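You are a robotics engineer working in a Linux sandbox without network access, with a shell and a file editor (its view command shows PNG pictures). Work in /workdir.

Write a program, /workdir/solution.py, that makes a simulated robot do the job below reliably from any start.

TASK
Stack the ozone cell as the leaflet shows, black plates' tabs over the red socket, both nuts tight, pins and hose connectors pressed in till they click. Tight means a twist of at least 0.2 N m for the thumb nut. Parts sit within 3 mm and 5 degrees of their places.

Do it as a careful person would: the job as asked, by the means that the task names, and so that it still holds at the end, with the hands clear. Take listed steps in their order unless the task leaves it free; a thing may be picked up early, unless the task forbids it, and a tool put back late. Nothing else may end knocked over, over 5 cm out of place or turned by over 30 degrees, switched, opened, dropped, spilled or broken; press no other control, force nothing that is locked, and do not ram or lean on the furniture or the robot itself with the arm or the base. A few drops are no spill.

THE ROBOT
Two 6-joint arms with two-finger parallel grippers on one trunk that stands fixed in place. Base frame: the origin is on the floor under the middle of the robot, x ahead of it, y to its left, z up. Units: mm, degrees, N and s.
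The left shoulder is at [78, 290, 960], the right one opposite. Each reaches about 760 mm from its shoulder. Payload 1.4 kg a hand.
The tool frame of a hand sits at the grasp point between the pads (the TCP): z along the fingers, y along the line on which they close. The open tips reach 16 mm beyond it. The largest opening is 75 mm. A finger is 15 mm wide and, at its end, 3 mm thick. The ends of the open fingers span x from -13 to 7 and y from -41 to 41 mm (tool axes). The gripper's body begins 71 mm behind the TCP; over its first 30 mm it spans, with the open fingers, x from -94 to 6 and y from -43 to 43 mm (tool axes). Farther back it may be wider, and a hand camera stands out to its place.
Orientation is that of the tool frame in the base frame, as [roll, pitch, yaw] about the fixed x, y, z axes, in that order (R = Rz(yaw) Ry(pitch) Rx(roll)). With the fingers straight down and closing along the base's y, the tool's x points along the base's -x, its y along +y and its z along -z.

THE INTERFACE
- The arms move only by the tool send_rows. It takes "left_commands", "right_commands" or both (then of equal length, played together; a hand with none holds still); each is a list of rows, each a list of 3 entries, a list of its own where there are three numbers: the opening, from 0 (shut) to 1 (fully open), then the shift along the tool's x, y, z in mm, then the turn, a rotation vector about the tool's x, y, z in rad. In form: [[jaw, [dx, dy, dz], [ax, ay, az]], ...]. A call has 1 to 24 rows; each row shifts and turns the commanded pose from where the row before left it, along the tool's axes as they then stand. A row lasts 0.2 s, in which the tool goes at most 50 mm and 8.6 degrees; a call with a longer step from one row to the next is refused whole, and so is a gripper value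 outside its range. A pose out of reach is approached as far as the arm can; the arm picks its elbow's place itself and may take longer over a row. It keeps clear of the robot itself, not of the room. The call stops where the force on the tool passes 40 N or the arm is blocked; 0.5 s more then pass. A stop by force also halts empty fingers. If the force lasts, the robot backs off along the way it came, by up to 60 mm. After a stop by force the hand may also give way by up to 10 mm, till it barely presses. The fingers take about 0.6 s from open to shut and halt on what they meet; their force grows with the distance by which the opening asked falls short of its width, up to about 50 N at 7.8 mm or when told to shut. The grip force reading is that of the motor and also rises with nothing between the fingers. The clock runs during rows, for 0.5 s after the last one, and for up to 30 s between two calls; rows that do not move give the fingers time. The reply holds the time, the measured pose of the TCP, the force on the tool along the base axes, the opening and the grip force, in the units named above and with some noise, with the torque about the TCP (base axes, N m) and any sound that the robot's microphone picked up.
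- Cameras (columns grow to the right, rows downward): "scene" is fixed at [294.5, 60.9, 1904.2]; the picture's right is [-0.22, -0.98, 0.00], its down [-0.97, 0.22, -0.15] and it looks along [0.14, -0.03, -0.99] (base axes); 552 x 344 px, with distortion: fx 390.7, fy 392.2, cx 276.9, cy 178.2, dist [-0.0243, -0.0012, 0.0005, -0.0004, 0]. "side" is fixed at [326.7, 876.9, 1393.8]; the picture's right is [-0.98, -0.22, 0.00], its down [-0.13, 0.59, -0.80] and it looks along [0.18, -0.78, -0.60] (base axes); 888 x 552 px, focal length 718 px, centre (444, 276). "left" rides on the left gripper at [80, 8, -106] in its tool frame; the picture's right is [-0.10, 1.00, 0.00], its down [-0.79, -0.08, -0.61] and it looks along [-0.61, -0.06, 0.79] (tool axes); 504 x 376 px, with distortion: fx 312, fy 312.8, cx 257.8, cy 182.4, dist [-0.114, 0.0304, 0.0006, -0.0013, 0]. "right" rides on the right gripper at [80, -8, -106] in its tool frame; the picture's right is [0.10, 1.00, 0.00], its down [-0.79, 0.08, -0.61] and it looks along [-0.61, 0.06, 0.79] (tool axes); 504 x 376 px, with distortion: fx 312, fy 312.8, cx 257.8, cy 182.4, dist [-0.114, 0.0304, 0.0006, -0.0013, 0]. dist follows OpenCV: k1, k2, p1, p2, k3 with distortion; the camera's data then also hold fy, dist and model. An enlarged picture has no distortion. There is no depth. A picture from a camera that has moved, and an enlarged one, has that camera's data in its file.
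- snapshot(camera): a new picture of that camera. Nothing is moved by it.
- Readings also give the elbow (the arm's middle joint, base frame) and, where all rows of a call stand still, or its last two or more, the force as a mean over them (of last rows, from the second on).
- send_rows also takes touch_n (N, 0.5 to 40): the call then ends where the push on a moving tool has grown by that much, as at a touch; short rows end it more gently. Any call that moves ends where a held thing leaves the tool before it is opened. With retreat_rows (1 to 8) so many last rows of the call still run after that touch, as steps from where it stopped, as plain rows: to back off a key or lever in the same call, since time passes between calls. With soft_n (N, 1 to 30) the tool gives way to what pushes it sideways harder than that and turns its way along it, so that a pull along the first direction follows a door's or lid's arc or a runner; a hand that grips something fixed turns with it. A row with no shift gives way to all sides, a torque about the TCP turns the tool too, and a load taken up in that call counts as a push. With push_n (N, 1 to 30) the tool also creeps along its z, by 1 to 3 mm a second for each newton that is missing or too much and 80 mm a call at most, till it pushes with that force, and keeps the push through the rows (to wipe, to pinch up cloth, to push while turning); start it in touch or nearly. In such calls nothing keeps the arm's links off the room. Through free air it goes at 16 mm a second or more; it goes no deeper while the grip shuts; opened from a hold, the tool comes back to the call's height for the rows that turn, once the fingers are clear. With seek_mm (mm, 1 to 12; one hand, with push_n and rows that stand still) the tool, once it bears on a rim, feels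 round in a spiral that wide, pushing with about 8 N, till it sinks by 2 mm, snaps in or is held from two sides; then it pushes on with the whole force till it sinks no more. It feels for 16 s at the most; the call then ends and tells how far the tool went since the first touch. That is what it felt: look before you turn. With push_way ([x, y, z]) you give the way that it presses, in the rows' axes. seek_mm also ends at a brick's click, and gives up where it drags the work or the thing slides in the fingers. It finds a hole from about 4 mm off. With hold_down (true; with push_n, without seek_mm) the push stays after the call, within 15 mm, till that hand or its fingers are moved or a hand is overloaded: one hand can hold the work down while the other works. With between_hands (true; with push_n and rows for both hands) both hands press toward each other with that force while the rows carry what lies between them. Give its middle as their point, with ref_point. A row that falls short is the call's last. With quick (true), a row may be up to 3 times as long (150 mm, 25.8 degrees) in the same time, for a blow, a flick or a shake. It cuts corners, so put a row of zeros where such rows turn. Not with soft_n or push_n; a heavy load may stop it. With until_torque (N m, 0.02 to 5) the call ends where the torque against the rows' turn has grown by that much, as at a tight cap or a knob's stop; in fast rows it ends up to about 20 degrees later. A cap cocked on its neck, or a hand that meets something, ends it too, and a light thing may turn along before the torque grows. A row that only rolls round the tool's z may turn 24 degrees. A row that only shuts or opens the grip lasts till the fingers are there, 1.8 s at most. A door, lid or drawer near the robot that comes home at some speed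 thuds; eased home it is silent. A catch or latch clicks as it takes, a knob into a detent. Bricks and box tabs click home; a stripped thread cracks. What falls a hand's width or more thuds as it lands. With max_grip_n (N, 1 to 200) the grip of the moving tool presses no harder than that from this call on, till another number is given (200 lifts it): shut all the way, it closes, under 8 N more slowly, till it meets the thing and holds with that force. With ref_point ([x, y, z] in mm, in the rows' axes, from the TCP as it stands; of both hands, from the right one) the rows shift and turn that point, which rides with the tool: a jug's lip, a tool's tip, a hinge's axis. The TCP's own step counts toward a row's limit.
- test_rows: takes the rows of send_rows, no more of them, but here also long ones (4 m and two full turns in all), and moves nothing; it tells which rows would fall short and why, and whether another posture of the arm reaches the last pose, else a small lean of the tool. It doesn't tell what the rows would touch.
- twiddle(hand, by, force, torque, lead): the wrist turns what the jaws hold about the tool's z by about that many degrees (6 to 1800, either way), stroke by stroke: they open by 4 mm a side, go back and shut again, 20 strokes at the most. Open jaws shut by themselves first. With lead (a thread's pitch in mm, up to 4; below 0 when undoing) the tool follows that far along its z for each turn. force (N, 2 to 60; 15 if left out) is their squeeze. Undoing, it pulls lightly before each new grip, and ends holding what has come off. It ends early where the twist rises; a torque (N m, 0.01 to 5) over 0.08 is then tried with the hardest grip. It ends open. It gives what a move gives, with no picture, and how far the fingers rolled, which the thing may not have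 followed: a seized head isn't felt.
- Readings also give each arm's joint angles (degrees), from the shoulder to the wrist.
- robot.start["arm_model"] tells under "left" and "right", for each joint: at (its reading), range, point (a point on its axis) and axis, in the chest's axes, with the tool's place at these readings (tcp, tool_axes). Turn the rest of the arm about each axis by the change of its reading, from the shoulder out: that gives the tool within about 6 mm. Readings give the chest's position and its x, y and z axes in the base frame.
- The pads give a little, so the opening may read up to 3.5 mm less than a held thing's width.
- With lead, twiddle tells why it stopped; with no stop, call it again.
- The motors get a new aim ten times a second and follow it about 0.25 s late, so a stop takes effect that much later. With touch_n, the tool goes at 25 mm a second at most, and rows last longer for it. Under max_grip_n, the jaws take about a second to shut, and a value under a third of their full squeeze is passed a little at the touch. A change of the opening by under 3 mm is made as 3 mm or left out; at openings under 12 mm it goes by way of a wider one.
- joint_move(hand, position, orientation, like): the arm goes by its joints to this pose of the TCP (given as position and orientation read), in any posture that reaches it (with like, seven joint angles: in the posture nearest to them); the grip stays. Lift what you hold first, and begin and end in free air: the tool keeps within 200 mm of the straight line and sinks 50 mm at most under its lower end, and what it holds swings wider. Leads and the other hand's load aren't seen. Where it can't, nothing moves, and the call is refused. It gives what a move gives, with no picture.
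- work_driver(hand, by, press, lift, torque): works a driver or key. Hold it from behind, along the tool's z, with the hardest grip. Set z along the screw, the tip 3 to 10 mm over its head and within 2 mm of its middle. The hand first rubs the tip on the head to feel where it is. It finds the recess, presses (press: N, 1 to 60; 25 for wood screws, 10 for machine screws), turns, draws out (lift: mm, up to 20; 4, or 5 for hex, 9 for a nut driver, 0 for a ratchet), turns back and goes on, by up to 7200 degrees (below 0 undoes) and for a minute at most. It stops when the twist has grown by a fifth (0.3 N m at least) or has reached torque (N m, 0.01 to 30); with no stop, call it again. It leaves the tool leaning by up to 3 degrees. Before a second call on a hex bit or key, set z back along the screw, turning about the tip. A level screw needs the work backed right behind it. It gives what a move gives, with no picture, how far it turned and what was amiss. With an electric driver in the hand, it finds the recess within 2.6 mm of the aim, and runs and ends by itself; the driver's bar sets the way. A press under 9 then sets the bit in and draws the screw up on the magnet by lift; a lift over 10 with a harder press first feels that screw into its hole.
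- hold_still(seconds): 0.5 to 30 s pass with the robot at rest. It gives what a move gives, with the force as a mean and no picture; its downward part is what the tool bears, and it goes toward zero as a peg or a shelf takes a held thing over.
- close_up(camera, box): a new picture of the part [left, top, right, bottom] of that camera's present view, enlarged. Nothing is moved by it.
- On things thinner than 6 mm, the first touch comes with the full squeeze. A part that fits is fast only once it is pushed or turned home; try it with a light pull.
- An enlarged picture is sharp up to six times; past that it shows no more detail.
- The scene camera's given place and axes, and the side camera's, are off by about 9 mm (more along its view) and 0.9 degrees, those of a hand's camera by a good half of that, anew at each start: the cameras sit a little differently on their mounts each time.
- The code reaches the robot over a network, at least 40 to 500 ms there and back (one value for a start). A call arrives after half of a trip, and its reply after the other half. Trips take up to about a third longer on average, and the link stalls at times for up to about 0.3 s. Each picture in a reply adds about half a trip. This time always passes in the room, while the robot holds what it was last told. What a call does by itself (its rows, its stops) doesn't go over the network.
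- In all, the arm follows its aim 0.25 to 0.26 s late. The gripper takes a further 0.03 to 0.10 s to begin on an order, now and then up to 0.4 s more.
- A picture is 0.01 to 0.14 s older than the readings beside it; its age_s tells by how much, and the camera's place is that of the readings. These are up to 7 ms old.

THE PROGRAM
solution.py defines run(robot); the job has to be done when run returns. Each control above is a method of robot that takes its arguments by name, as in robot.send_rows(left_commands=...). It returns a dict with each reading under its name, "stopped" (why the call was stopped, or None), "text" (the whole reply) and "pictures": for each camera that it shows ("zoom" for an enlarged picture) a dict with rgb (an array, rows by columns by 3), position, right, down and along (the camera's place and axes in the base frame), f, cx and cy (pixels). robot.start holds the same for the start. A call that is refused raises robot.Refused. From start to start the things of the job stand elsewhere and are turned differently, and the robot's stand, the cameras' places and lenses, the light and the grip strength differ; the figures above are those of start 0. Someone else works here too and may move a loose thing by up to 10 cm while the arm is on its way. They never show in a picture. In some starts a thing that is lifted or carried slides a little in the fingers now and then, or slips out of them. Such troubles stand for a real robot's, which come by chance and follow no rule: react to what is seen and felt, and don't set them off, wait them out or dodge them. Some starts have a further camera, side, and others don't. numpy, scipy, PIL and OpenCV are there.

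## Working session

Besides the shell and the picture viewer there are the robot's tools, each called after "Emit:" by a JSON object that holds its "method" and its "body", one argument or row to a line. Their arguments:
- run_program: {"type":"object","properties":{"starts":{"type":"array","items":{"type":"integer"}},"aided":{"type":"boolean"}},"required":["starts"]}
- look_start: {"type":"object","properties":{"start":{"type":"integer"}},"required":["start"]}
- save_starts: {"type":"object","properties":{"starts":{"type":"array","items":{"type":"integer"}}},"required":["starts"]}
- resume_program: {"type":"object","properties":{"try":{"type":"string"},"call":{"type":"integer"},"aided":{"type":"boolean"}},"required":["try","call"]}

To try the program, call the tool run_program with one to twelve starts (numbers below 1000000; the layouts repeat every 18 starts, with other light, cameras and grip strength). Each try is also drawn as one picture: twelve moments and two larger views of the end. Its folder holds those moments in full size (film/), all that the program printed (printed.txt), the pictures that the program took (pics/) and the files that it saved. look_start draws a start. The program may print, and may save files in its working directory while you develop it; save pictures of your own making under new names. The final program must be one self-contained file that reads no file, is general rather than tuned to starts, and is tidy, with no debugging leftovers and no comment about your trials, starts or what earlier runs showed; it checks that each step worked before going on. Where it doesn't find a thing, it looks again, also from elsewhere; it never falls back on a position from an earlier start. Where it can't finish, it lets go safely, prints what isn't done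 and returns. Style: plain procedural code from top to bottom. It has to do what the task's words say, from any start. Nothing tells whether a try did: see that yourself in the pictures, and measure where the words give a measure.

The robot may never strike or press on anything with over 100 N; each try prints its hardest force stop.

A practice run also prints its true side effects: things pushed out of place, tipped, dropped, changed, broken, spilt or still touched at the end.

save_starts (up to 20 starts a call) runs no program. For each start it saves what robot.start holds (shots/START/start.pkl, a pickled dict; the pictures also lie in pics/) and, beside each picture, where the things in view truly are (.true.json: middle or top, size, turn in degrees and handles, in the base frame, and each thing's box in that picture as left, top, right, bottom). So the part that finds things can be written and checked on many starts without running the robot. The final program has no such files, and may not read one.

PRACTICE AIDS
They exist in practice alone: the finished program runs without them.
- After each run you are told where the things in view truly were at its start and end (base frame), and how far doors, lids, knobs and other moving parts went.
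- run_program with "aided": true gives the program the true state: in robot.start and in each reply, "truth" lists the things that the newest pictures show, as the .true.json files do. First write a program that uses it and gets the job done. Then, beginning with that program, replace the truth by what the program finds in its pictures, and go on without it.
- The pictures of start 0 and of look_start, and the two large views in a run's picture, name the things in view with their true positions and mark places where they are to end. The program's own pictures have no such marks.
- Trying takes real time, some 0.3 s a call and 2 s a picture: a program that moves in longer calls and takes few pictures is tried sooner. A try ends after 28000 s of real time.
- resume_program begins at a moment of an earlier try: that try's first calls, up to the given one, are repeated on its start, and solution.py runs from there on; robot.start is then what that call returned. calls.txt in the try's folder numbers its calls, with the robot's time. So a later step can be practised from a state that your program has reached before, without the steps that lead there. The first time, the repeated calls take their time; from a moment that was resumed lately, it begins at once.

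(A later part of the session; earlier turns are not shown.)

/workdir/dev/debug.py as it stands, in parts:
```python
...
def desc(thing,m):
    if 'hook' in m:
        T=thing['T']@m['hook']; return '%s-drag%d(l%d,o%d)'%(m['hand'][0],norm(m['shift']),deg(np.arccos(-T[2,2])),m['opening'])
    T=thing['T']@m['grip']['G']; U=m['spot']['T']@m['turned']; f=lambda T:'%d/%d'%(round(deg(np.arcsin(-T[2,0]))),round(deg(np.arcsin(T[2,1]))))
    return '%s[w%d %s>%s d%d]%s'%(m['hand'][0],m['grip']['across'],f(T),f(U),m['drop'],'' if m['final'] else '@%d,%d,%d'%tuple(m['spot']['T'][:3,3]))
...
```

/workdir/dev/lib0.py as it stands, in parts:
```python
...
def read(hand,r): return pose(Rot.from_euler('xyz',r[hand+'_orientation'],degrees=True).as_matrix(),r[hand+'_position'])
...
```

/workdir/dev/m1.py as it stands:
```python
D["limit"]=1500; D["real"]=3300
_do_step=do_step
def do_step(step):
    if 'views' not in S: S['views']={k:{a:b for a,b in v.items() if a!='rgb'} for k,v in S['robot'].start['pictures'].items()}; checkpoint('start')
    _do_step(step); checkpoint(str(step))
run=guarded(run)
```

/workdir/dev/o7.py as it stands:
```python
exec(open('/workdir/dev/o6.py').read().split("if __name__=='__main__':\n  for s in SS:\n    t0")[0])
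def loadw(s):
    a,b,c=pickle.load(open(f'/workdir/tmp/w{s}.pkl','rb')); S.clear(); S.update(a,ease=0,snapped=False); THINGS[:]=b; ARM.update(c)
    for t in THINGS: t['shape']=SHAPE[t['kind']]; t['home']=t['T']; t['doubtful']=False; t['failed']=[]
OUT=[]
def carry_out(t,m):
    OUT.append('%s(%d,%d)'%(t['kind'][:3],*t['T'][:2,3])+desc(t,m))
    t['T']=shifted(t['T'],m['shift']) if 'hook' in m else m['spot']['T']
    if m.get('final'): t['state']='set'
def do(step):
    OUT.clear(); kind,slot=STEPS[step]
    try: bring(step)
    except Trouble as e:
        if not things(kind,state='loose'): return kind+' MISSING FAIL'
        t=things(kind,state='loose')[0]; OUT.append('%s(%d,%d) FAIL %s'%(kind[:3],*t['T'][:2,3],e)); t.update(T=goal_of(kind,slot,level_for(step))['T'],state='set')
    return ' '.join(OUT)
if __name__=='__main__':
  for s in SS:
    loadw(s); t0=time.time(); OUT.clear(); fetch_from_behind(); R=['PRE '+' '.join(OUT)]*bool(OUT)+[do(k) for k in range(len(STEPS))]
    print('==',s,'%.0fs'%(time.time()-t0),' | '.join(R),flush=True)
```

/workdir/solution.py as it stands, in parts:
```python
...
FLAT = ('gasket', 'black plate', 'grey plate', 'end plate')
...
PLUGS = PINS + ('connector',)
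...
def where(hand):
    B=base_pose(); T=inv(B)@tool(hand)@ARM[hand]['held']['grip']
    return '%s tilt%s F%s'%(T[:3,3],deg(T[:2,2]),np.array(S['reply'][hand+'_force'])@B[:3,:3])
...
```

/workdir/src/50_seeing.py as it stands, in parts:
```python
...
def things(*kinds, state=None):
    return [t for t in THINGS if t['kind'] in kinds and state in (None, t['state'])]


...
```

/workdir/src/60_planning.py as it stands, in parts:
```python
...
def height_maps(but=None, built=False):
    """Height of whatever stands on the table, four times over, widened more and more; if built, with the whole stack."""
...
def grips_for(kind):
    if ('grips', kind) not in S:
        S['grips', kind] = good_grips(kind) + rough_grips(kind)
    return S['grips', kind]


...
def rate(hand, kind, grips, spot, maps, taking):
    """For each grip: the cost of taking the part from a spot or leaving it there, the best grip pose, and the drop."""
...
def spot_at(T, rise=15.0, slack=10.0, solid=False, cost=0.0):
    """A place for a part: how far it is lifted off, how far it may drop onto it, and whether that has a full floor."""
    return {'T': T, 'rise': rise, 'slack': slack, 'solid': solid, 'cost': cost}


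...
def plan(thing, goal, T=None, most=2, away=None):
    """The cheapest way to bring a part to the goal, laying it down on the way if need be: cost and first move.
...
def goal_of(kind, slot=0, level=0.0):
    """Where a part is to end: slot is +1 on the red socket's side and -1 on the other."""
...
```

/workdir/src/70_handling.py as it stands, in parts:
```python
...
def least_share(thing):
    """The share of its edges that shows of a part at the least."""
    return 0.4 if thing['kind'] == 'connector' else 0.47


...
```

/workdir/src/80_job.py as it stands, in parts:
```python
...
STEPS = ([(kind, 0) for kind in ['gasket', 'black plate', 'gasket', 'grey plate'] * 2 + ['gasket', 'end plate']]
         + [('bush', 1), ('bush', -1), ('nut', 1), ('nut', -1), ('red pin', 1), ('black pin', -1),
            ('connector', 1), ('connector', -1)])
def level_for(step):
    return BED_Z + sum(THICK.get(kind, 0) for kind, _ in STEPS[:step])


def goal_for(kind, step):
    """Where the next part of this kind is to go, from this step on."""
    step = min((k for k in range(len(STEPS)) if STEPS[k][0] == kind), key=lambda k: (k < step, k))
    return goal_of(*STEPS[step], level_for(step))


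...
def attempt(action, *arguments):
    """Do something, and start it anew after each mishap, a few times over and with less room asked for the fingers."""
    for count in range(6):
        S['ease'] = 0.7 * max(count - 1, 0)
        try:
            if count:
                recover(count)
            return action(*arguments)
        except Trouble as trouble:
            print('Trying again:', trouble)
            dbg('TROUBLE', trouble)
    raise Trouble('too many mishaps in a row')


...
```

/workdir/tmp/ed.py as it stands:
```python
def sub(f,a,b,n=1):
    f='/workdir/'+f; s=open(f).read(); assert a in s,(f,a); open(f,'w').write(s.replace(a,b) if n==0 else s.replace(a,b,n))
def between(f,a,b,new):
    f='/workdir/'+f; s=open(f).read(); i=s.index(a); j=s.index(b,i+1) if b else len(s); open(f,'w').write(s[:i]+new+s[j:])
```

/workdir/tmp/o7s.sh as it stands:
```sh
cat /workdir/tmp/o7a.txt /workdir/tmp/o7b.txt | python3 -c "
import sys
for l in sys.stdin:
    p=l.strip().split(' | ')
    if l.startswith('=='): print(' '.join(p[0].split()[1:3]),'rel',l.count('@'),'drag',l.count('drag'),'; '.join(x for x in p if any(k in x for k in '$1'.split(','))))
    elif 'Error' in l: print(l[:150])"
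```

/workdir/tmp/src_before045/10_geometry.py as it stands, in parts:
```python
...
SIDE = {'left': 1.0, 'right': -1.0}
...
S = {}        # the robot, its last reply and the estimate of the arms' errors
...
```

View /workdir/tmp/a.png

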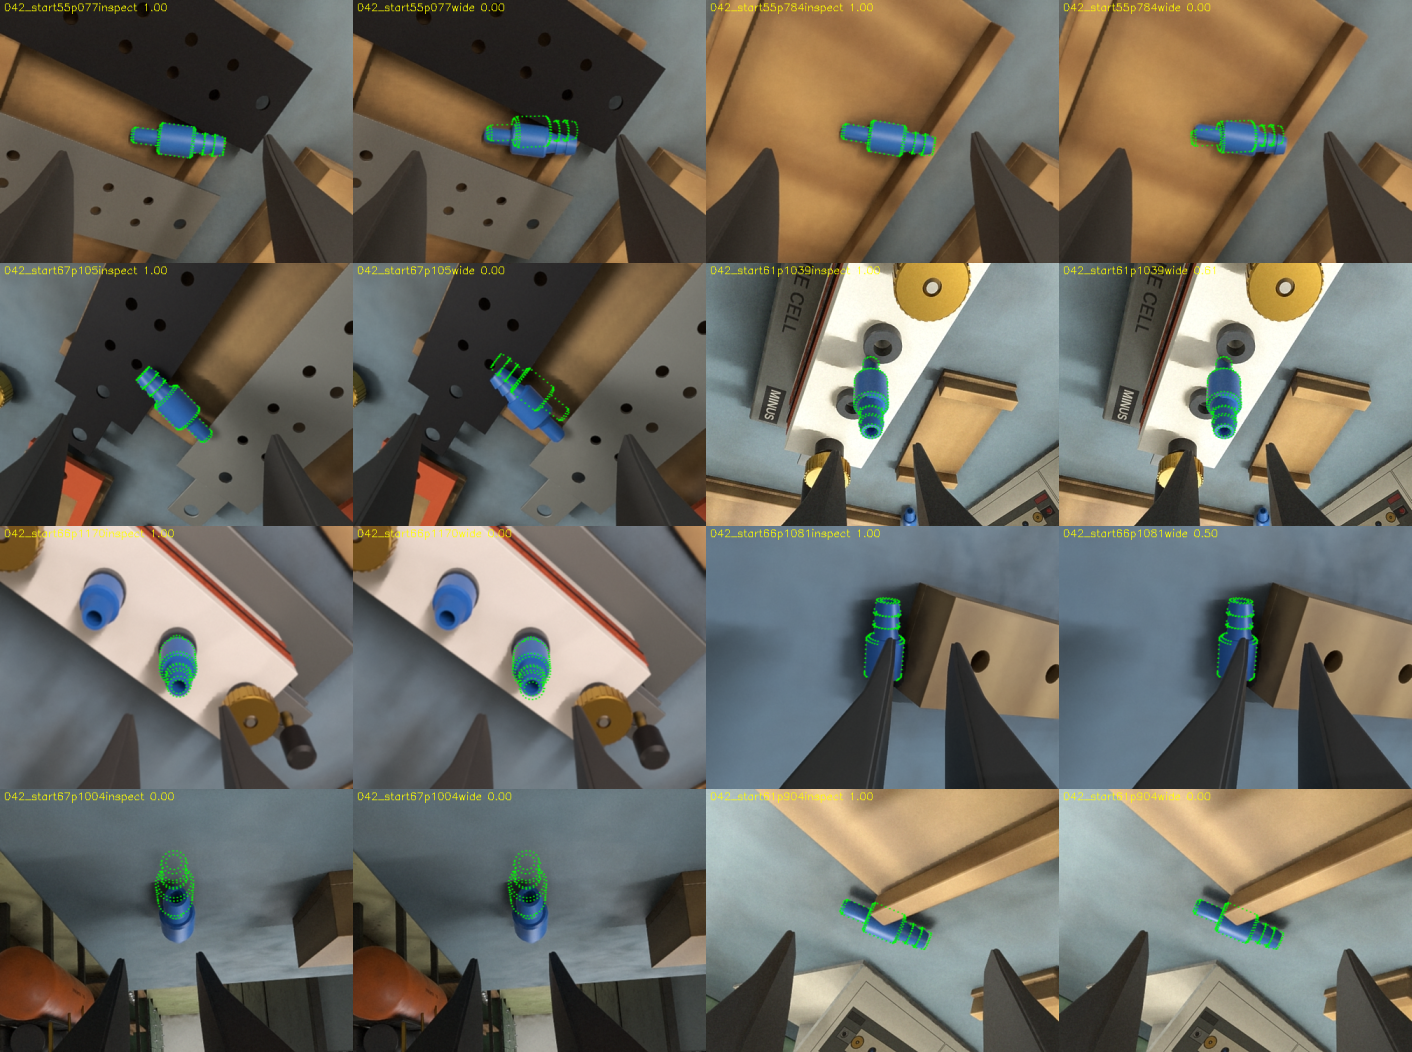

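```bash
cd /workdir && cat > tmp/e.py <<'EOF'
import sys; sys.path.insert(0,'tmp')
from ed import *
sub('src/70_handling.py',"    return 0.4 if thing['kind'] == 'connector' else 0.47\n","    return (0.4 if thing['kind'] == 'connector' else 0.47) - 0.04 * S['ease']\n")
sub('src/80_job.py',"a few times over and with less room asked for the fingers.","a few times over and less choosy each time.")
EOF
python3 tmp/e.py; sleep 240; bash tmp/o7s.sh FAIL,PRE,drag | cut -c1-260; pgrep -f o7.py
```

```text
0 103s rel 3 drag 3 bla(610,371)l-drag83(l29,o66) bla(527,370)l[w52 -15/0>-15/0 d5]; bla(648,-180)r-drag166(l45,o66) bla(482,-180)l[w52 40/5>40/5 d9]; gre(693,371)l-drag124(l49,o66) gre(568,370)l[w52 -20/0>-20/0 d5]
1 38s rel 2 drag 0 gasket MISSING FAIL
2 68s rel 2 drag 2 con(617,-352)r[w16 16/13>45/0 d0]@470,238,748 bla(612,-237)r-drag83(l29,o66) bla(529,-243)r[w52 35/0>35/0 d5]; gre(656,374)l-drag124(l44,o66) gre(533,350)l[w52 20/0>20/0 d5]
3 67s rel 2 drag 1 gre(670,374)l-drag124(l45,o66) gre(546,359)l[w52 20/0>20/0 d5]
4 60s rel 2 drag 0 
9 92s rel 4 drag 1 == 9 92s PRE end(613,125)l[w58 30/0>30/0 d0]@420,444,740; bla(631,-251)r-drag42(l45,o66) bla(589,-251)r[w52 30/-5>30/-5 d9]
10 34s rel 2 drag 4 bla(594,477)l-drag83(l34,o66) bla(513,458)l[w52 0/0>0/0 d5]; gre(557,-151)r-drag82(l25,o66) gre(474,-150)l[w52 40/0>40/0 d0]@513,459,757 gre(513,459)l[w52 0/0>0/0 d5]; bla(640,-153)r-drag165(l45,o66) bla(474,-149)l[w52 40/0>40/0 d5]; gre(67
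11 98s rel 4 drag 0 red(570,-320) FAIL no red pin can be reached
12 61s rel 2 drag 2 gre(617,408)l-drag83(l34,o66) gre(534,413)l[w52 10/0>10/0 d5]; bla(648,-214)r-drag165(l44,o66) bla(485,-183)r[w52 40/0>40/0 d5]
13 70s rel 5 drag 0 == 13 70s PRE end(653,226)l[w58 35/0>35/0 d0]@382,546,740
11528
11530
```

```bash
cd /workdir && grep "== 11" tmp/o7b.txt | tr '|' '\n' | tail -8; grep -E "move 1[45]" runs/042_start65/log.txt; cat > tmp/q.py <<'EOF'
import sys; sys.argv=['x']
exec(open('/workdir/dev/o7.py').read().split("if __name__=='__main__':\n  for s in SS:\n    loadw")[0])
loadw(11)
t=things('red pin')[0]; print(t['T'], things('black pin')[0]['T'][:3,3], things('holder')[0]['T'])
maps=height_maps(t); g=grips_for('red pin')
for h in SIDE:
    c,G,d=rate(h,'red pin',g,spot_at(t['T'],40),maps,True); print(h,np.isfinite(c).sum(),c.min())
    c2,G,d=rate(h,'red pin',g,goal_for('red pin',14),maps,False); print(h,np.isfinite(c2).sum(),c2.min(),(c+c2).min())
t0=time.time(); c,m=plan(t,goal_for('red pin',14)); print(c,desc(t,m),time.time()-t0)
EOF
python3 tmp/q.py
```

```text
 bus(299,124)l[w18 0/0>0/0 d0] 
 bus(349,122)l[w18 0/0>0/0 d0] 
 nut(379,-17)l[w26 0/0>0/0 d0] 
 nut(252,41)l[w26 -5/0>-5/0 d0] 
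 red(570,-320) FAIL no red pin can be reached 
 bla(610,-335)r[w15 25/0>25/0 d0] 
 con(607,-81)r[w16 38/15>40/0 d0]@329,-16,748 con(329,-16)l[w16 50/0>-40/0 d0] 
 con(465,-219)r[w47 -15/0>0/0 d0]@428,-344,748 con(428,-344)r[w16 45/0>-45/0 d0]
739 move 14 red pin [576.2 -316.3 746. ] r[w15 50/0>50/0 d0]
815 move 15 black pin [617.1 -330.2 746. ] r[w15 25/0>25/0 d0]
[[   1.   -0.    0.  571.]
 [   0.    1.   -0. -320.]
 [  -0.    0.    1.  746.]
 [   0.    0.    0.    1.]] [ 611. -336.  746.] [[   1.    0.    0.  541.]
 [  -0.    1.   -0. -307.]
 [  -0.   -0.    1.  740.]
 [   0.    0.    0.    1.]]
left 0 inf
left 92 0.004617265670336165 inf
right 82 1.1411264415061252e-05
right 10 25.392684926174756 25.39269633743917
97.44734054062526 r[w15 50/0>50/0 d0] 0.12591981887817383
```

```bash
cd /workdir && cat > tmp/q.py <<'EOF'
import sys; sys.argv=['x']
exec(open('/workdir/dev/o7.py').read().split("if __name__=='__main__':\n  for s in SS:\n    loadw")[0])
np.set_printoptions(precision=1)
loadw(11)
for step,(kind,slot) in enumerate(STEPS[:14]):
    t=things(kind,state='loose')[0]; t.update(T=goal_of(kind,slot,level_for(step))['T'],state='set')
t=things('red pin')[0]
maps=height_maps(t); g=grips_for('red pin'); goal=goal_for('red pin',14); print(goal['T'][:3,3])
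h='right'
c,G,d=rate(h,'red pin',g,spot_at(t['T'],40),maps,True)
for slack in (0.5,30):
  c2,G,d2=rate(h,'red pin',g,dict(goal,slack=slack),maps,False)
  for i in range(31):
    if np.isfinite(c2[i]): print(slack,-75+5*i,c[i],c2[i],d2[i])
EOF
python3 tmp/q.py;  bash tmp/o7s.sh FAIL,PRE,drag | cut -c1-200 | grep -E "^(5|6|7|8|14|15|16|17) "
```

```text
[449.8 238.6 762. ]
30 50 1.1411264415061252e-05 37.930483426235845 2.05133056640625
30 55 1.1411264415061252e-05 32.22994369839955 3.91357421875
30 60 1.1411264415061252e-05 41.054520129384215 5.80694580078125
30 65 2.644630007418658e-05 51.07097722176324 10.67889404296875
30 70 2.644630007418658e-05 63.88124333434971 10.55206298828125
30 75 1.679958086925074 75.35469591663876 13.2010498046875
5 42s rel 3 drag 3 == 5 42s PRE end(675,77)l[w58 45/0>45/0 d0]@508,485,740; gre(570,-303)r-drag41(l20,o66) gre(528,-303)r[w52 -30/0>-30/0 d5]; bla(653,-302)r-drag248(l40,o66) bla(404,-306)r[w52 -30/0>
```

```bash
cd /workdir && cat > tmp/e.py <<'EOF'
import sys; sys.path.insert(0,'tmp')
from ed import *
between('src/60_planning.py',"    if taking:\n        cost = np.where(drop","    i, j = np.arange(len(grips))","""    free = 0.8 if taking else spot['slack']
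    most = free + S['ease'] + ((0.4 if kind in FLAT else 1.7) if taking else 3.0 * (kind in PLUGS))
    cost = np.where(drop <= most, cost + 30 * np.maximum(drop - free, 0) + 1.5 * np.maximum(drop - 6, 0), np.inf)
""")
EOF
python3 tmp/e.py; python3 tmp/q.py | head -4; sleep 100; bash tmp/o7s.sh FAIL,PRE | cut -c1-160; pgrep -f o7.py; ./build.sh dev/m1.py && python3 -m pyflakes solution.py 2>/dev/null | head; cp solution.py tmp/sol_045.py
```

```text
[449.8 238.6 762. ]
0.5 50 1.1411264415061252e-05 84.47040041842334 2.05133056640625
30 50 1.1411264415061252e-05 37.930483426235845 2.05133056640625
30 55 1.1411264415061252e-05 32.22994369839955 3.91357421875
0 103s rel 3 drag 3 
1 38s rel 2 drag 0 gasket MISSING FAIL
2 68s rel 2 drag 2 
3 67s rel 2 drag 1 
4 60s rel 2 drag 0 
5 42s rel 3 drag 3 == 5 42s PRE end(675,77)l[w58 45/0>45/0 d0]@508,485,740
6 44s rel 3 drag 2 == 6 44s PRE end(623,142)l[w58 30/0>30/0 d0]@380,219,740
7 35s rel 1 drag 0 
8 25s rel 0 drag 0 
9 92s rel 4 drag 1 == 9 92s PRE end(613,125)l[w58 30/0>30/0 d0]@420,444,740
10 34s rel 2 drag 4 
11 98s rel 4 drag 0 red(570,-320) FAIL no red pin can be reached
12 61s rel 2 drag 2 
13 70s rel 5 drag 0 == 13 70s PRE end(653,226)l[w58 35/0>35/0 d0]@382,546,740
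14 55s rel 1 drag 1 
15 40s rel 2 drag 2 
16 31s rel 1 drag 1 
17 20s rel 3 drag 2 == 17 20s PRE end(619,135)l[w58 30/0>30/0 d0]@380,-48,740
```

```bash
cd /workdir && ls runs | tail -3 && cmp solution.py tmp/sol_045.py && tail -8 solution.py
```

```text
042_start71
043_start58
044_start58
    if not ok: dbg('BODY',hand,deg(path[0]),deg(path[-1]))
    return ok
D["limit"]=1500; D["real"]=3300
_do_step=do_step
def do_step(step):
    if 'views' not in S: S['views']={k:{a:b for a,b in v.items() if a!='rgb'} for k,v in S['robot'].start['pictures'].items()}; checkpoint('start')
    _do_step(step); checkpoint(str(step))
run=guarded(run)
```

Emit:
{"method": "run_program", "body": {
  "starts": [73,74,75,76,77,78,79,82,83,84,87,88]
}}

```text
start 73: the program ran to its end; ended at 771 s after 341 calls; force stops 0; side effects: none; picture: runs/045_start73/film.png
truly, at the start (base frame, mm): cell gasket middle [73.0, 570.0, 759.0], turned -43.0 degrees; anode plate middle [175.0, 702.0, 758.0], turned -43.0 degrees; cell gasket middle [130.0, 631.0, 759.0], turned -43.0 degrees; cathode plate middle [232.0, 763.0, 758.0], turned -43.0 degrees; cell gasket middle [469.0, 103.0, 759.0], turned -45.0 degrees; anode plate middle [632.0, 292.0, 758.0], turned -45.0 degrees; cell gasket middle [527.0, 162.0, 759.0], turned -45.0 degrees; cathode plate middle [574.0, 233.0, 758.0], turned -45.0 degrees; cell gasket middle [507.0, 428.0, 759.0], turned -49.0 degrees; end plate middle [380.0, 576.0, 749.0], turned -32.0 degrees; spacer bush middle [401.0, 212.0, 745.0], turned -82.0 degrees; spacer bush middle [196.0, 487.0, 745.0], turned 144.0 degrees; thumb nut middle [225.0, 369.0, 748.0], turned -77.0 degrees; hose connector middle [641.0, 230.0, 756.0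], turned 124.0 degrees; red terminal pin middle [687.0, 117.0, 787.0], turned -134.0 degrees; thumb nut middle [282.0, 339.0, 748.0], turned -20.0 degrees
truly, at the end (base frame, mm): cell gasket middle [73.0, 570.0, 759.0], turned -43.0 degrees; anode plate middle [349.0, 429.0, 788.0], turned -44.0 degrees; cell gasket middle [359.0, 417.0, 770.0], turned 135.0 degrees; cathode plate middle [373.0, 406.0, 781.0], turned 135.0 degrees; cell gasket middle [361.0, 418.0, 791.0], turned -45.0 degrees; anode plate middle [349.0, 431.0, 774.0], turned -45.0 degrees; cell gasket middle [360.0, 417.0, 777.0], turned -45.0 degrees; cathode plate middle [372.0, 404.0, 795.0], turned 135.0 degrees; cell gasket middle [361.0, 417.0, 784.0], turned -45.0 degrees; end plate middle [380.0, 576.0, 749.0], turned -32.0 degrees; spacer bush middle [401.0, 212.0, 745.0], turned -82.0 degrees; spacer bush middle [196.0, 487.0, 745.0], turned 144.0 degrees; thumb nut middle [225.0, 369.0, 748.0], turned -77.0 degrees; hose connector middle [637.0, 228.0, 756.0], turned 179.0 degrees; red terminal pin middle [687.0, 117.0, 787.0], turned -134.0 degrees; thumb nut middle [282.0, 339.0, 748.0], turned -20.0 degrees
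Trying again: no gasket can be reached
Trying again: no gasket can be reached
Trying again: no gasket can be reached
Trying again: no gasket can be reached
Trying again: no gasket can be reached
Trying again: no gasket can be reached
Stopped: too many mishaps in a row. Not done: gasket, end plate, bush, bush, nut, nut, red pin, black pin, connector, connector

start 74: the program ran to its end; ended at 13 s after 8 calls; force stops 0; side effects: none; picture: runs/045_start74/film.png
truly, at the start (base frame, mm): cell gasket middle [410.0, 327.0, 759.0], turned -79.0 degrees; anode plate middle [570.0, 375.0, 758.0], turned -79.0 degrees; cell gasket middle [492.0, 342.0, 759.0], turned -79.0 degrees; cathode plate middle [651.0, 390.0, 758.0], turned -79.0 degrees; cell gasket middle [364.0, -254.0, 759.0], turned -86.0 degrees; anode plate middle [611.0, -221.0, 758.0], turned -86.0 degrees; cell gasket middle [446.0, -248.0, 759.0], turned -86.0 degrees; cathode plate middle [528.0, -226.0, 758.0], turned -86.0 degrees; cell gasket middle [617.0, -37.0, 759.0], turned -107.0 degrees; end plate middle [653.0, 147.0, 749.0], turned -67.0 degrees; spacer bush middle [327.0, 110.0, 745.0], turned 61.0 degrees; spacer bush middle [382.0, 106.0, 745.0], turned -33.0 degrees; thumb nut middle [392.0, 183.0, 748.0], turned 23.0 degrees; hose connector middle [454.0, -468.0, 748.0], turned -17.0 degrees; red terminal pin middle [463.0, -402.0, 787.0], turned -175.0 degrees; thumb nut middle [345.0, 21.0, 748.0], turned 44.0 degrees
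truly, at the end (base frame, mm): cell gasket middle [410.0, 327.0, 759.0], turned -79.0 degrees; anode plate middle [570.0, 375.0, 758.0], turned -79.0 degrees; cell gasket middle [492.0, 342.0, 759.0], turned -79.0 degrees; cathode plate middle [651.0, 390.0, 758.0], turned -79.0 degrees; cell gasket middle [364.0, -254.0, 759.0], turned -86.0 degrees; anode plate middle [611.0, -221.0, 758.0], turned -86.0 degrees; cell gasket middle [446.0, -248.0, 759.0], turned -86.0 degrees; cathode plate middle [528.0, -226.0, 758.0], turned -86.0 degrees; cell gasket middle [617.0, -37.0, 759.0], turned -107.0 degrees; end plate middle [653.0, 147.0, 749.0], turned -67.0 degrees; spacer bush middle [327.0, 110.0, 745.0], turned 61.0 degrees; spacer bush middle [382.0, 106.0, 745.0], turned -33.0 degrees; thumb nut middle [392.0, 183.0, 748.0], turned 23.0 degrees; hose connector middle [454.0, -468.0, 748.0], turned -17.0 degrees; red terminal pin middle [463.0, -402.0, 787.0], turned -175.0 degrees; thumb nut middle [345.0, 21.0, 748.0], turned 44.0 degrees
EXC

start 75: the program ran to its end; ended at 2746 s after 1119 calls; force stops 0; side effects: none; picture: runs/045_start75/film.png
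truly, at the start (base frame, mm): cell gasket middle [423.0, 344.0, 759.0], turned -83.0 degrees; anode plate middle [586.0, 381.0, 758.0], turned -83.0 degrees; cell gasket middle [506.0, 354.0, 759.0], turned -83.0 degrees; cathode plate middle [668.0, 391.0, 758.0], turned -83.0 degrees; cell gasket middle [360.0, -225.0, 759.0], turned -93.0 degrees; anode plate middle [609.0, -222.0, 758.0], turned -93.0 degrees; cell gasket middle [442.0, -230.0, 759.0], turned -93.0 degrees; cathode plate middle [526.0, -217.0, 758.0], turned -93.0 degrees; cell gasket middle [649.0, -41.0, 759.0], turned -84.0 degrees; end plate middle [646.0, 152.0, 749.0], turned -101.0 degrees; spacer bush middle [311.0, -60.0, 745.0], turned -103.0 degrees; spacer bush middle [528.0, 245.0, 745.0], turned -51.0 degrees; thumb nut middle [408.0, 181.0, 748.0], turned 127.0 degrees; hose connector middle [514.0, -432.0, 748.0], turned 176.0 degrees; red terminal pin middle [500.0, -375.0, 787.0], turned 180.0 degrees; thumb nut middle [305.0, 55.0, 748.0], turned -125.0 degrees
truly, at the end (base frame, mm): cell gasket middle [501.0, 39.0, 784.0], turned 90.0 degrees; anode plate middle [501.0, 56.0, 773.0], turned -90.0 degrees; cell gasket middle [501.0, 39.0, 770.0], turned 90.0 degrees; cathode plate middle [500.0, 23.0, 794.0], turned 90.0 degrees; cell gasket middle [500.0, 40.0, 791.0], turned -90.0 degrees; anode plate middle [500.0, 56.0, 787.0], turned -90.0 degrees; cell gasket middle [499.0, 40.0, 777.0], turned -90.0 degrees; cathode plate middle [501.0, 23.0, 780.0], turned 90.0 degrees; cell gasket middle [499.0, 40.0, 798.0], turned -90.0 degrees; end plate middle [501.0, 40.0, 809.0], turned -90.0 degrees; spacer bush middle [500.0, 101.0, 817.0], turned 135.0 degrees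; spacer bush middle [500.0, -22.0, 817.0], turned -82.0 degrees; thumb nut middle [500.0, -22.0, 830.0], turned 62.0 degrees; hose connector middle [500.0, 20.0, 827.0], turned 152.0 degrees; red terminal pin middle [500.0, 138.0, 795.0], turned -105.0 degrees; thumb nut middle [500.0, 102.0, 830.0], turned 83.0 degrees

start 76: the program ran to its end; ended at 2655 s after 1173 calls; force stops 0; side effects: cell tail is still touched; picture: runs/045_start76/film.png
truly, at the start (base frame, mm): cell gasket middle [331.0, 463.0, 759.0], turned -96.0 degrees; anode plate middle [498.0, 463.0, 758.0], turned -96.0 degrees; cell gasket middle [414.0, 455.0, 759.0], turned -96.0 degrees; cathode plate middle [580.0, 455.0, 758.0], turned -96.0 degrees; cell gasket middle [290.0, -145.0, 759.0], turned -87.0 degrees; anode plate middle [538.0, -117.0, 758.0], turned -87.0 degrees; cell gasket middle [373.0, -141.0, 759.0], turned -87.0 degrees; cathode plate middle [455.0, -120.0, 758.0], turned -87.0 degrees; cell gasket middle [599.0, 72.0, 759.0], turned -92.0 degrees; end plate middle [610.0, 254.0, 749.0], turned -69.0 degrees; spacer bush middle [353.0, -16.0, 745.0], turned 19.0 degrees; spacer bush middle [392.0, 295.0, 745.0], turned 89.0 degrees; thumb nut middle [283.0, 110.0, 748.0], turned -84.0 degrees; hose connector middle [250.0, 2.0, 748.0], turned 168.0 degrees; red terminal pin middle [428.0, -310.0, 787.0], turned 158.0 degrees; thumb nut middle [276.0, 215.0, 748.0], turned -101.0 degrees
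truly, at the end (base frame, mm): cell gasket middle [450.0, 139.0, 784.0], turned 90.0 degrees; anode plate middle [451.0, 157.0, 774.0], turned -90.0 degrees; cell gasket middle [449.0, 141.0, 770.0], turned 90.0 degrees; cathode plate middle [450.0, 123.0, 794.0], turned 90.0 degrees; cell gasket middle [450.0, 140.0, 791.0], turned -90.0 degrees; anode plate middle [449.0, 157.0, 787.0], turned -90.0 degrees; cell gasket middle [449.0, 140.0, 777.0], turned -90.0 degrees; cathode plate middle [450.0, 123.0, 780.0], turned 90.0 degrees; cell gasket middle [451.0, 140.0, 798.0], turned -90.0 degrees; end plate middle [450.0, 140.0, 809.0], turned -90.0 degrees; spacer bush middle [449.0, 202.0, 817.0], turned 4.0 degrees; spacer bush middle [450.0, 78.0, 817.0], turned 119.0 degrees; thumb nut middle [450.0, 202.0, 830.0], turned 169.0 degrees; hose connector middle [453.0, 118.0, 838.0], turned 120.0 degrees; red terminal pin middle [450.0, 238.0, 795.0], turned 170.0 degrees; thumb nut middle [450.0, 78.0, 830.0], turned 139.0 degrees
Trying again: the left arm was stopped: stopped in row 5 (left hand): the held thing left the tool; the commanded pose is now the measured one
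Trying again: the fingers do not get down beside the connector
Trying again: the fingers do not get down beside the connector
EXC

start 77: the program ran to its end; ended at 2610 s after 1126 calls; force stops 0; side effects: none; picture: runs/045_start77/film.png
truly, at the start (base frame, mm): cell gasket middle [437.0, 288.0, 759.0], turned -81.0 degrees; anode plate middle [599.0, 329.0, 758.0], turned -81.0 degrees; cell gasket middle [519.0, 300.0, 759.0], turned -81.0 degrees; cathode plate middle [681.0, 341.0, 758.0], turned -81.0 degrees; cell gasket middle [404.0, -304.0, 759.0], turned -90.0 degrees; anode plate middle [653.0, -286.0, 758.0], turned -90.0 degrees; cell gasket middle [487.0, -304.0, 759.0], turned -90.0 degrees; cathode plate middle [570.0, -286.0, 758.0], turned -90.0 degrees; cell gasket middle [665.0, -90.0, 759.0], turned -90.0 degrees; end plate middle [675.0, 77.0, 749.0], turned -93.0 degrees; spacer bush middle [558.0, 169.0, 745.0], turned -117.0 degrees; spacer bush middle [422.0, 58.0, 745.0], turned 164.0 degrees; thumb nut middle [401.0, -6.0, 748.0], turned 7.0 degrees; hose connector middle [722.0, -352.0, 748.0], turned 55.0 degrees; red terminal pin middle [515.0, -458.0, 787.0], turned -158.0 degrees; thumb nut middle [373.0, 87.0, 748.0], turned -16.0 degrees
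truly, at the end (base frame, mm): cell gasket middle [550.0, -11.0, 791.0], turned -90.0 degrees; anode plate middle [550.0, 7.0, 773.0], turned -90.0 degrees; cell gasket middle [551.0, -11.0, 770.0], turned -90.0 degrees; cathode plate middle [551.0, -27.0, 794.0], turned 90.0 degrees; cell gasket middle [550.0, -9.0, 784.0], turned 90.0 degrees; anode plate middle [549.0, 6.0, 787.0], turned -90.0 degrees; cell gasket middle [551.0, -10.0, 777.0], turned 90.0 degrees; cathode plate middle [551.0, -27.0, 780.0], turned 90.0 degrees; cell gasket middle [550.0, -10.0, 798.0], turned 90.0 degrees; end plate middle [550.0, -10.0, 809.0], turned -90.0 degrees; spacer bush middle [549.0, 52.0, 817.0], turned -148.0 degrees; spacer bush middle [549.0, -72.0, 817.0], turned 177.0 degrees; thumb nut middle [550.0, -72.0, 830.0], turned -53.0 degrees; hose connector middle [550.0, -30.0, 828.0], turned -137.0 degrees; red terminal pin middle [550.0, 88.0, 795.0], turned -117.0 degrees; thumb nut middle [550.0, 52.0, 830.0], turned -96.0 degrees

start 78: the program ran to its end; ended at 2731 s after 1116 calls; force stops 0; side effects: none; picture: runs/045_start78/film.png
truly, at the start (base frame, mm): cell gasket middle [362.0, 343.0, 759.0], turned -84.0 degrees; anode plate middle [525.0, 378.0, 758.0], turned -84.0 degrees; cell gasket middle [444.0, 352.0, 759.0], turned -84.0 degrees; cathode plate middle [608.0, 387.0, 758.0], turned -84.0 degrees; cell gasket middle [412.0, -215.0, 759.0], turned -101.0 degrees; anode plate middle [660.0, -245.0, 758.0], turned -101.0 degrees; cell gasket middle [494.0, -231.0, 759.0], turned -101.0 degrees; cathode plate middle [578.0, -229.0, 758.0], turned -101.0 degrees; cell gasket middle [632.0, -29.0, 759.0],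 turned -95.0 degrees; end plate middle [623.0, 142.0, 749.0], turned -84.0 degrees; spacer bush middle [365.0, 169.0, 745.0], turned 177.0 degrees; spacer bush middle [442.0, -108.0, 745.0], turned 106.0 degrees; thumb nut middle [379.0, -49.0, 748.0], turned 164.0 degrees; hose connector middle [701.0, -331.0, 748.0], turned -51.0 degrees; red terminal pin middle [533.0, -397.0, 787.0], turned 172.0 degrees; thumb nut middle [372.0, 4.0, 748.0], turned 96.0 degrees
truly, at the end (base frame, mm): cell gasket middle [500.0, 41.0, 784.0], turned 90.0 degrees; anode plate middle [501.0, 57.0, 774.0], turned -90.0 degrees; cell gasket middle [501.0, 39.0, 770.0], turned 90.0 degrees; cathode plate middle [501.0, 22.0, 794.0], turned 90.0 degrees; cell gasket middle [501.0, 40.0, 791.0], turned -90.0 degrees; anode plate middle [500.0, 57.0, 787.0], turned -90.0 degrees; cell gasket middle [500.0, 41.0, 777.0], turned -90.0 degrees; cathode plate middle [500.0, 22.0, 780.0], turned 90.0 degrees; cell gasket middle [500.0, 40.0, 798.0], turned -90.0 degrees; end plate middle [501.0, 39.0, 809.0], turned 90.0 degrees; spacer bush middle [499.0, 102.0, 817.0], turned 176.0 degrees; spacer bush middle [499.0, -22.0, 817.0], turned 136.0 degrees; thumb nut middle [500.0, 102.0, 830.0], turned -34.0 degrees; hose connector middle [500.0, 19.0, 827.0], turned -155.0 degrees; red terminal pin middle [500.0, 138.0, 795.0], turned -138.0 degrees; thumb nut middle [500.0, -22.0, 830.0], turned 77.0 degrees
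Trying again: the bush is not where it was

start 79: the program ran to its end; ended at 2761 s after 1190 calls; force stops 0; side effects: none; picture: runs/045_start79/film.png
truly, at the start (base frame, mm): cell gasket middle [346.0, 364.0, 759.0], turned -97.0 degrees; anode plate middle [513.0, 361.0, 758.0], turned -97.0 degrees; cell gasket middle [428.0, 354.0, 759.0], turned -97.0 degrees; cathode plate middle [595.0, 351.0, 758.0], turned -97.0 degrees; cell gasket middle [356.0, -249.0, 759.0], turned -90.0 degrees; anode plate middle [604.0, -231.0, 758.0], turned -90.0 degrees; cell gasket middle [439.0, -249.0, 759.0], turned -90.0 degrees; cathode plate middle [521.0, -232.0, 758.0], turned -90.0 degrees; cell gasket middle [611.0, -44.0, 759.0], turned -81.0 degrees; end plate middle [626.0, 128.0, 749.0], turned -77.0 degrees; spacer bush middle [397.0, 165.0, 745.0], turned 16.0 degrees; spacer bush middle [403.0, 85.0, 745.0], turned 28.0 degrees; thumb nut middle [397.0, -6.0, 748.0], turned -176.0 degrees; hose connector middle [644.0, -184.0, 748.0], turned 117.0 degrees; red terminal pin middle [519.0, -415.0, 787.0], turned 166.0 degrees; thumb nut middle [334.0, 15.0, 748.0], turned 30.0 degrees
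truly, at the end (base frame, mm): cell gasket middle [499.0, 41.0, 784.0], turned 90.0 degrees; anode plate middle [499.0, 58.0, 774.0], turned -90.0 degrees; cell gasket middle [500.0, 41.0, 770.0], turned 90.0 degrees; cathode plate middle [500.0, 23.0, 794.0], turned 90.0 degrees; cell gasket middle [499.0, 40.0, 791.0], turned -90.0 degrees; anode plate middle [498.0, 58.0, 787.0], turned -89.0 degrees; cell gasket middle [499.0, 40.0, 777.0], turned -90.0 degrees; cathode plate middle [498.0, 23.0, 780.0], turned 90.0 degrees; cell gasket middle [499.0, 40.0, 798.0], turned -90.0 degrees; end plate middle [499.0, 39.0, 809.0], turned -90.0 degrees; spacer bush middle [499.0, -22.0, 817.0], turned 59.0 degrees; thumb nut middle [500.0, -22.0, 830.0], turned 112.0 degrees; hose connector middle [499.0, 19.0, 827.0], turned 165.0 degrees; red terminal pin middle [499.0, 138.0, 795.0], turned 14.0 degrees; thumb nut middle [499.0, 102.0, 830.0], turned -129.0 degrees; hose connector middle [499.0, 59.0, 829.0], turned -95.0 degrees
Trying again: the pin does not find its socket

start 82: the program ran to its end; ended at 2979 s after 1096 calls; force stops 0; side effects: none; picture: runs/045_start82/film.png
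truly, at the start (base frame, mm): cell gasket middle [433.0, 438.0, 759.0], turned -77.0 degrees; anode plate middle [591.0, 493.0, 758.0], turned -77.0 degrees; cell gasket middle [514.0, 458.0, 759.0], turned -77.0 degrees; cathode plate middle [671.0, 513.0, 758.0], turned -77.0 degrees; cell gasket middle [391.0, -149.0, 759.0], turned -91.0 degrees; anode plate middle [640.0, -137.0, 758.0], turned -91.0 degrees; cell gasket middle [474.0, -151.0, 759.0], turned -91.0 degrees; cathode plate middle [557.0, -135.0, 758.0], turned -91.0 degrees; cell gasket middle [630.0, 64.0, 759.0], turned -105.0 degrees; end plate middle [635.0, 261.0, 749.0], turned -85.0 degrees; spacer bush middle [361.0, 54.0, 745.0], turned -56.0 degrees; spacer bush middle [298.0, 230.0, 745.0], turned -36.0 degrees; thumb nut middle [515.0, 307.0, 748.0], turned 96.0 degrees; hose connector middle [308.0, -238.0, 748.0], turned -25.0 degrees; red terminal pin middle [526.0, -271.0, 787.0], turned -178.0 degrees; thumb nut middle [318.0, 280.0, 748.0], turned 20.0 degrees
truly, at the end (base frame, mm): cell gasket middle [500.0, 140.0, 784.0], turned 90.0 degrees; anode plate middle [499.0, 157.0, 774.0], turned -90.0 degrees; cell gasket middle [500.0, 141.0, 770.0], turned 90.0 degrees; cathode plate middle [500.0, 123.0, 794.0], turned 90.0 degrees; cell gasket middle [501.0, 140.0, 791.0], turned -90.0 degrees; anode plate middle [500.0, 158.0, 787.0], turned -90.0 degrees; cell gasket middle [501.0, 140.0, 777.0], turned -90.0 degrees; cathode plate middle [500.0, 123.0, 780.0], turned 90.0 degrees; cell gasket middle [499.0, 140.0, 798.0], turned -90.0 degrees; end plate middle [500.0, 140.0, 809.0], turned -90.0 degrees; spacer bush middle [499.0, 202.0, 817.0], turned -58.0 degrees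; spacer bush middle [500.0, 78.0, 817.0], turned 174.0 degrees; thumb nut middle [500.0, 202.0, 830.0], turned 62.0 degrees; hose connector middle [500.0, 160.0, 828.0], turned -118.0 degrees; red terminal pin middle [500.0, 238.0, 795.0], turned 166.0 degrees; thumb nut middle [500.0, 78.0, 830.0], turned 124.0 degrees
Trying again: the fingers do not get down beside the connector
Trying again: the fingers do not get down beside the connector

start 83: the program ran to its end; ended at 2663 s after 1033 calls; force stops 0; side effects: none; picture: runs/045_start83/film.png
truly, at the start (base frame, mm): cell gasket middle [325.0, 472.0, 759.0], turned -99.0 degrees; anode plate middle [491.0, 463.0, 758.0], turned -99.0 degrees; cell gasket middle [407.0, 459.0, 759.0], turned -99.0 degrees; cathode plate middle [573.0, 450.0, 758.0], turned -99.0 degrees; cell gasket middle [300.0, -130.0, 759.0], turned -90.0 degrees; anode plate middle [549.0, -113.0, 758.0], turned -90.0 degrees; cell gasket middle [383.0, -130.0, 759.0], turned -90.0 degrees; cathode plate middle [466.0, -113.0, 758.0], turned -90.0 degrees; cell gasket middle [618.0, 52.0, 759.0], turned -99.0 degrees; end plate middle [610.0, 224.0, 749.0], turned 92.0 degrees; spacer bush middle [350.0, 123.0, 745.0], turned 144.0 degrees; spacer bush middle [300.0, 124.0, 745.0], turned -85.0 degrees; thumb nut middle [379.0, -18.0, 748.0], turned 112.0 degrees; hose connector middle [618.0, -100.0, 748.0], turned -58.0 degrees; red terminal pin middle [567.0, -317.0, 787.0], turned 157.0 degrees; thumb nut middle [253.0, 40.0, 748.0], turned 140.0 degrees
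truly, at the end (base frame, mm): cell gasket middle [450.0, 139.0, 784.0], turned 90.0 degrees; anode plate middle [450.0, 156.0, 774.0], turned -90.0 degrees; cell gasket middle [450.0, 141.0, 770.0], turned 90.0 degrees; cathode plate middle [450.0, 122.0, 794.0], turned 90.0 degrees; cell gasket middle [450.0, 139.0, 791.0], turned -90.0 degrees; anode plate middle [451.0, 158.0, 787.0], turned -90.0 degrees; cell gasket middle [451.0, 139.0, 777.0], turned -90.0 degrees; cathode plate middle [451.0, 122.0, 780.0], turned 90.0 degrees; cell gasket middle [451.0, 141.0, 798.0], turned -90.0 degrees; end plate middle [450.0, 141.0, 809.0], turned 90.0 degrees; spacer bush middle [450.0, 78.0, 817.0], turned -140.0 degrees; spacer bush middle [450.0, 202.0, 817.0], turned -42.0 degrees; thumb nut middle [450.0, 202.0, 830.0], turned 67.0 degrees; hose connector middle [450.0, 121.0, 827.0], turned 118.0 degrees; red terminal pin middle [450.0, 238.0, 795.0], turned -109.0 degrees; thumb nut middle [450.0, 78.0, 830.0], turned 121.0 degrees
Trying again: the connector is not where it was

start 84: the program ran to its end; ended at 2582 s after 1153 calls; force stops 0; side effects: none; picture: runs/045_start84/film.png
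truly, at the start (base frame, mm): cell gasket middle [369.0, 422.0, 759.0], turned -93.0 degrees; anode plate middle [536.0, 430.0, 758.0], turned -93.0 degrees; cell gasket middle [452.0, 418.0, 759.0], turned -93.0 degrees; cathode plate middle [618.0, 426.0, 758.0], turned -93.0 degrees; cell gasket middle [404.0, -167.0, 759.0], turned -101.0 degrees; anode plate middle [652.0, -198.0, 758.0], turned -101.0 degrees; cell gasket middle [486.0, -183.0, 759.0], turned -101.0 degrees; cathode plate middle [570.0, -182.0, 758.0], turned -101.0 degrees; cell gasket middle [606.0, 22.0, 759.0], turned -95.0 degrees; end plate middle [669.0, 191.0, 749.0], turned -91.0 degrees; spacer bush middle [387.0, 160.0, 745.0], turned 160.0 degrees; spacer bush middle [343.0, 207.0, 745.0], turned -124.0 degrees; thumb nut middle [382.0, 85.0, 748.0], turned -52.0 degrees; hose connector middle [356.0, -334.0, 748.0], turned 102.0 degrees; red terminal pin middle [492.0, -328.0, 787.0], turned 179.0 degrees; thumb nut middle [317.0, -60.0, 748.0], turned -169.0 degrees
truly, at the end (base frame, mm): cell gasket middle [500.0, 90.0, 784.0], turned 90.0 degrees; anode plate middle [500.0, 106.0, 774.0], turned -90.0 degrees; cell gasket middle [500.0, 91.0, 770.0], turned 90.0 degrees; cathode plate middle [500.0, 73.0, 794.0], turned 90.0 degrees; cell gasket middle [500.0, 90.0, 791.0], turned -90.0 degrees; anode plate middle [500.0, 107.0, 787.0], turned -90.0 degrees; cell gasket middle [500.0, 89.0, 777.0], turned -90.0 degrees; cathode plate middle [500.0, 72.0, 780.0], turned 90.0 degrees; cell gasket middle [499.0, 90.0, 798.0], turned -90.0 degrees; end plate middle [499.0, 90.0, 809.0], turned -90.0 degrees; spacer bush middle [500.0, 28.0, 817.0], turned 10.0 degrees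; spacer bush middle [499.0, 152.0, 817.0], turned -63.0 degrees; thumb nut middle [500.0, 28.0, 830.0], turned -175.0 degrees; hose connector middle [499.0, 70.0, 827.0], turned -113.0 degrees; red terminal pin middle [500.0, 188.0, 795.0], turned 103.0 degrees; thumb nut middle [500.0, 152.0, 830.0], turned -179.0 degrees
Trying again: the pin does not find its socket

start 87: the program ran to its end; ended at 2696 s after 1100 calls; force stops 0; side effects: none; picture: runs/045_start87/film.png
truly, at the start (base frame, mm): cell gasket middle [413.0, 400.0, 759.0], turned -75.0 degrees; anode plate middle [569.0, 459.0, 758.0], turned -75.0 degrees; cell gasket middle [493.0, 421.0, 759.0], turned -75.0 degrees; cathode plate middle [650.0, 480.0, 758.0], turned -75.0 degrees; cell gasket middle [372.0, -138.0, 759.0], turned -92.0 degrees; anode plate middle [622.0, -130.0, 758.0], turned -92.0 degrees; cell gasket middle [455.0, -141.0, 759.0], turned -92.0 degrees; cathode plate middle [539.0, -127.0, 758.0], turned -92.0 degrees; cell gasket middle [621.0, 59.0, 759.0], turned -90.0 degrees; end plate middle [612.0, 227.0, 749.0], turned -91.0 degrees; spacer bush middle [356.0, 55.0, 745.0], turned -16.0 degrees; spacer bush middle [374.0, 150.0, 745.0], turned 149.0 degrees; thumb nut middle [403.0, 65.0, 748.0], turned 53.0 degrees; hose connector middle [577.0, -147.0, 763.0], turned -72.0 degrees; red terminal pin middle [594.0, -282.0, 787.0], turned -165.0 degrees; thumb nut middle [417.0, 128.0, 748.0], turned -49.0 degrees
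truly, at the end (base frame, mm): cell gasket middle [500.0, 140.0, 777.0], turned 90.0 degrees; anode plate middle [501.0, 157.0, 774.0], turned -90.0 degrees; cell gasket middle [500.0, 140.0, 770.0], turned 90.0 degrees; cathode plate middle [499.0, 123.0, 794.0], turned 90.0 degrees; cell gasket middle [500.0, 139.0, 784.0], turned -90.0 degrees; anode plate middle [500.0, 157.0, 787.0], turned -90.0 degrees; cell gasket middle [500.0, 140.0, 791.0], turned -90.0 degrees; cathode plate middle [500.0, 123.0, 780.0], turned 90.0 degrees; cell gasket middle [501.0, 139.0, 798.0], turned -90.0 degrees; end plate middle [499.0, 140.0, 809.0], turned -90.0 degrees; spacer bush middle [499.0, 202.0, 817.0], turned 89.0 degrees; spacer bush middle [500.0, 78.0, 817.0], turned 119.0 degrees; thumb nut middle [500.0, 202.0, 830.0], turned 104.0 degrees; hose connector middle [499.0, 160.0, 827.0], turned -148.0 degrees; red terminal pin middle [500.0, 238.0, 795.0], turned 58.0 degrees; thumb nut middle [500.0, 78.0, 830.0], turned -117.0 degrees
Trying again: the pin does not find its socket

start 88: the program ran to its end; ended at 2083 s after 927 calls; force stops 0; side effects: none; picture: runs/045_start88/film.png
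truly, at the start (base frame, mm): cell gasket middle [381.0, 536.0, 759.0], turned -99.0 degrees; anode plate middle [548.0, 526.0, 758.0], turned -99.0 degrees; cell gasket middle [463.0, 523.0, 759.0], turned -99.0 degrees; cathode plate middle [630.0, 513.0, 758.0], turned -99.0 degrees; cell gasket middle [345.0, -85.0, 759.0], turned -92.0 degrees; anode plate middle [594.0, -77.0, 758.0], turned -92.0 degrees; cell gasket middle [428.0, -88.0, 759.0], turned -92.0 degrees; cathode plate middle [511.0, -74.0, 758.0], turned -92.0 degrees; cell gasket middle [565.0, 135.0, 759.0], turned -82.0 degrees; end plate middle [554.0, 310.0, 749.0], turned -94.0 degrees; spacer bush middle [618.0, 348.0, 745.0], turned -69.0 degrees; spacer bush middle [350.0, 326.0, 745.0], turned 38.0 degrees; thumb nut middle [289.0, 61.0, 748.0], turned 100.0 degrees; hose connector middle [275.0, 110.0, 748.0], turned -87.0 degrees; red terminal pin middle [458.0, -224.0, 787.0], turned -175.0 degrees; thumb nut middle [293.0, 137.0, 748.0], turned -82.0 degrees
truly, at the end (base frame, mm): cell gasket middle [451.0, 190.0, 791.0], turned -90.0 degrees; anode plate middle [450.0, 206.0, 773.0], turned -90.0 degrees; cell gasket middle [451.0, 189.0, 770.0], turned 90.0 degrees; cathode plate middle [450.0, 172.0, 794.0], turned 90.0 degrees; cell gasket middle [449.0, 189.0, 784.0], turned 90.0 degrees; anode plate middle [449.0, 206.0, 787.0], turned -90.0 degrees; cell gasket middle [451.0, 189.0, 777.0], turned -90.0 degrees; cathode plate middle [451.0, 173.0, 780.0], turned 90.0 degrees; cell gasket middle [451.0, 189.0, 798.0], turned -90.0 degrees; end plate middle [450.0, 189.0, 809.0], turned -90.0 degrees; spacer bush middle [449.0, 128.0, 817.0], turned -72.0 degrees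; spacer bush middle [450.0, 252.0, 817.0], turned 26.0 degrees; thumb nut middle [450.0, 252.0, 830.0], turned 4.0 degrees; hose connector middle [450.0, 209.0, 828.0], turned -149.0 degrees; red terminal pin middle [450.0, 288.0, 795.0], turned 166.0 degrees; thumb nut middle [450.0, 128.0, 830.0], turned 168.0 degrees
```

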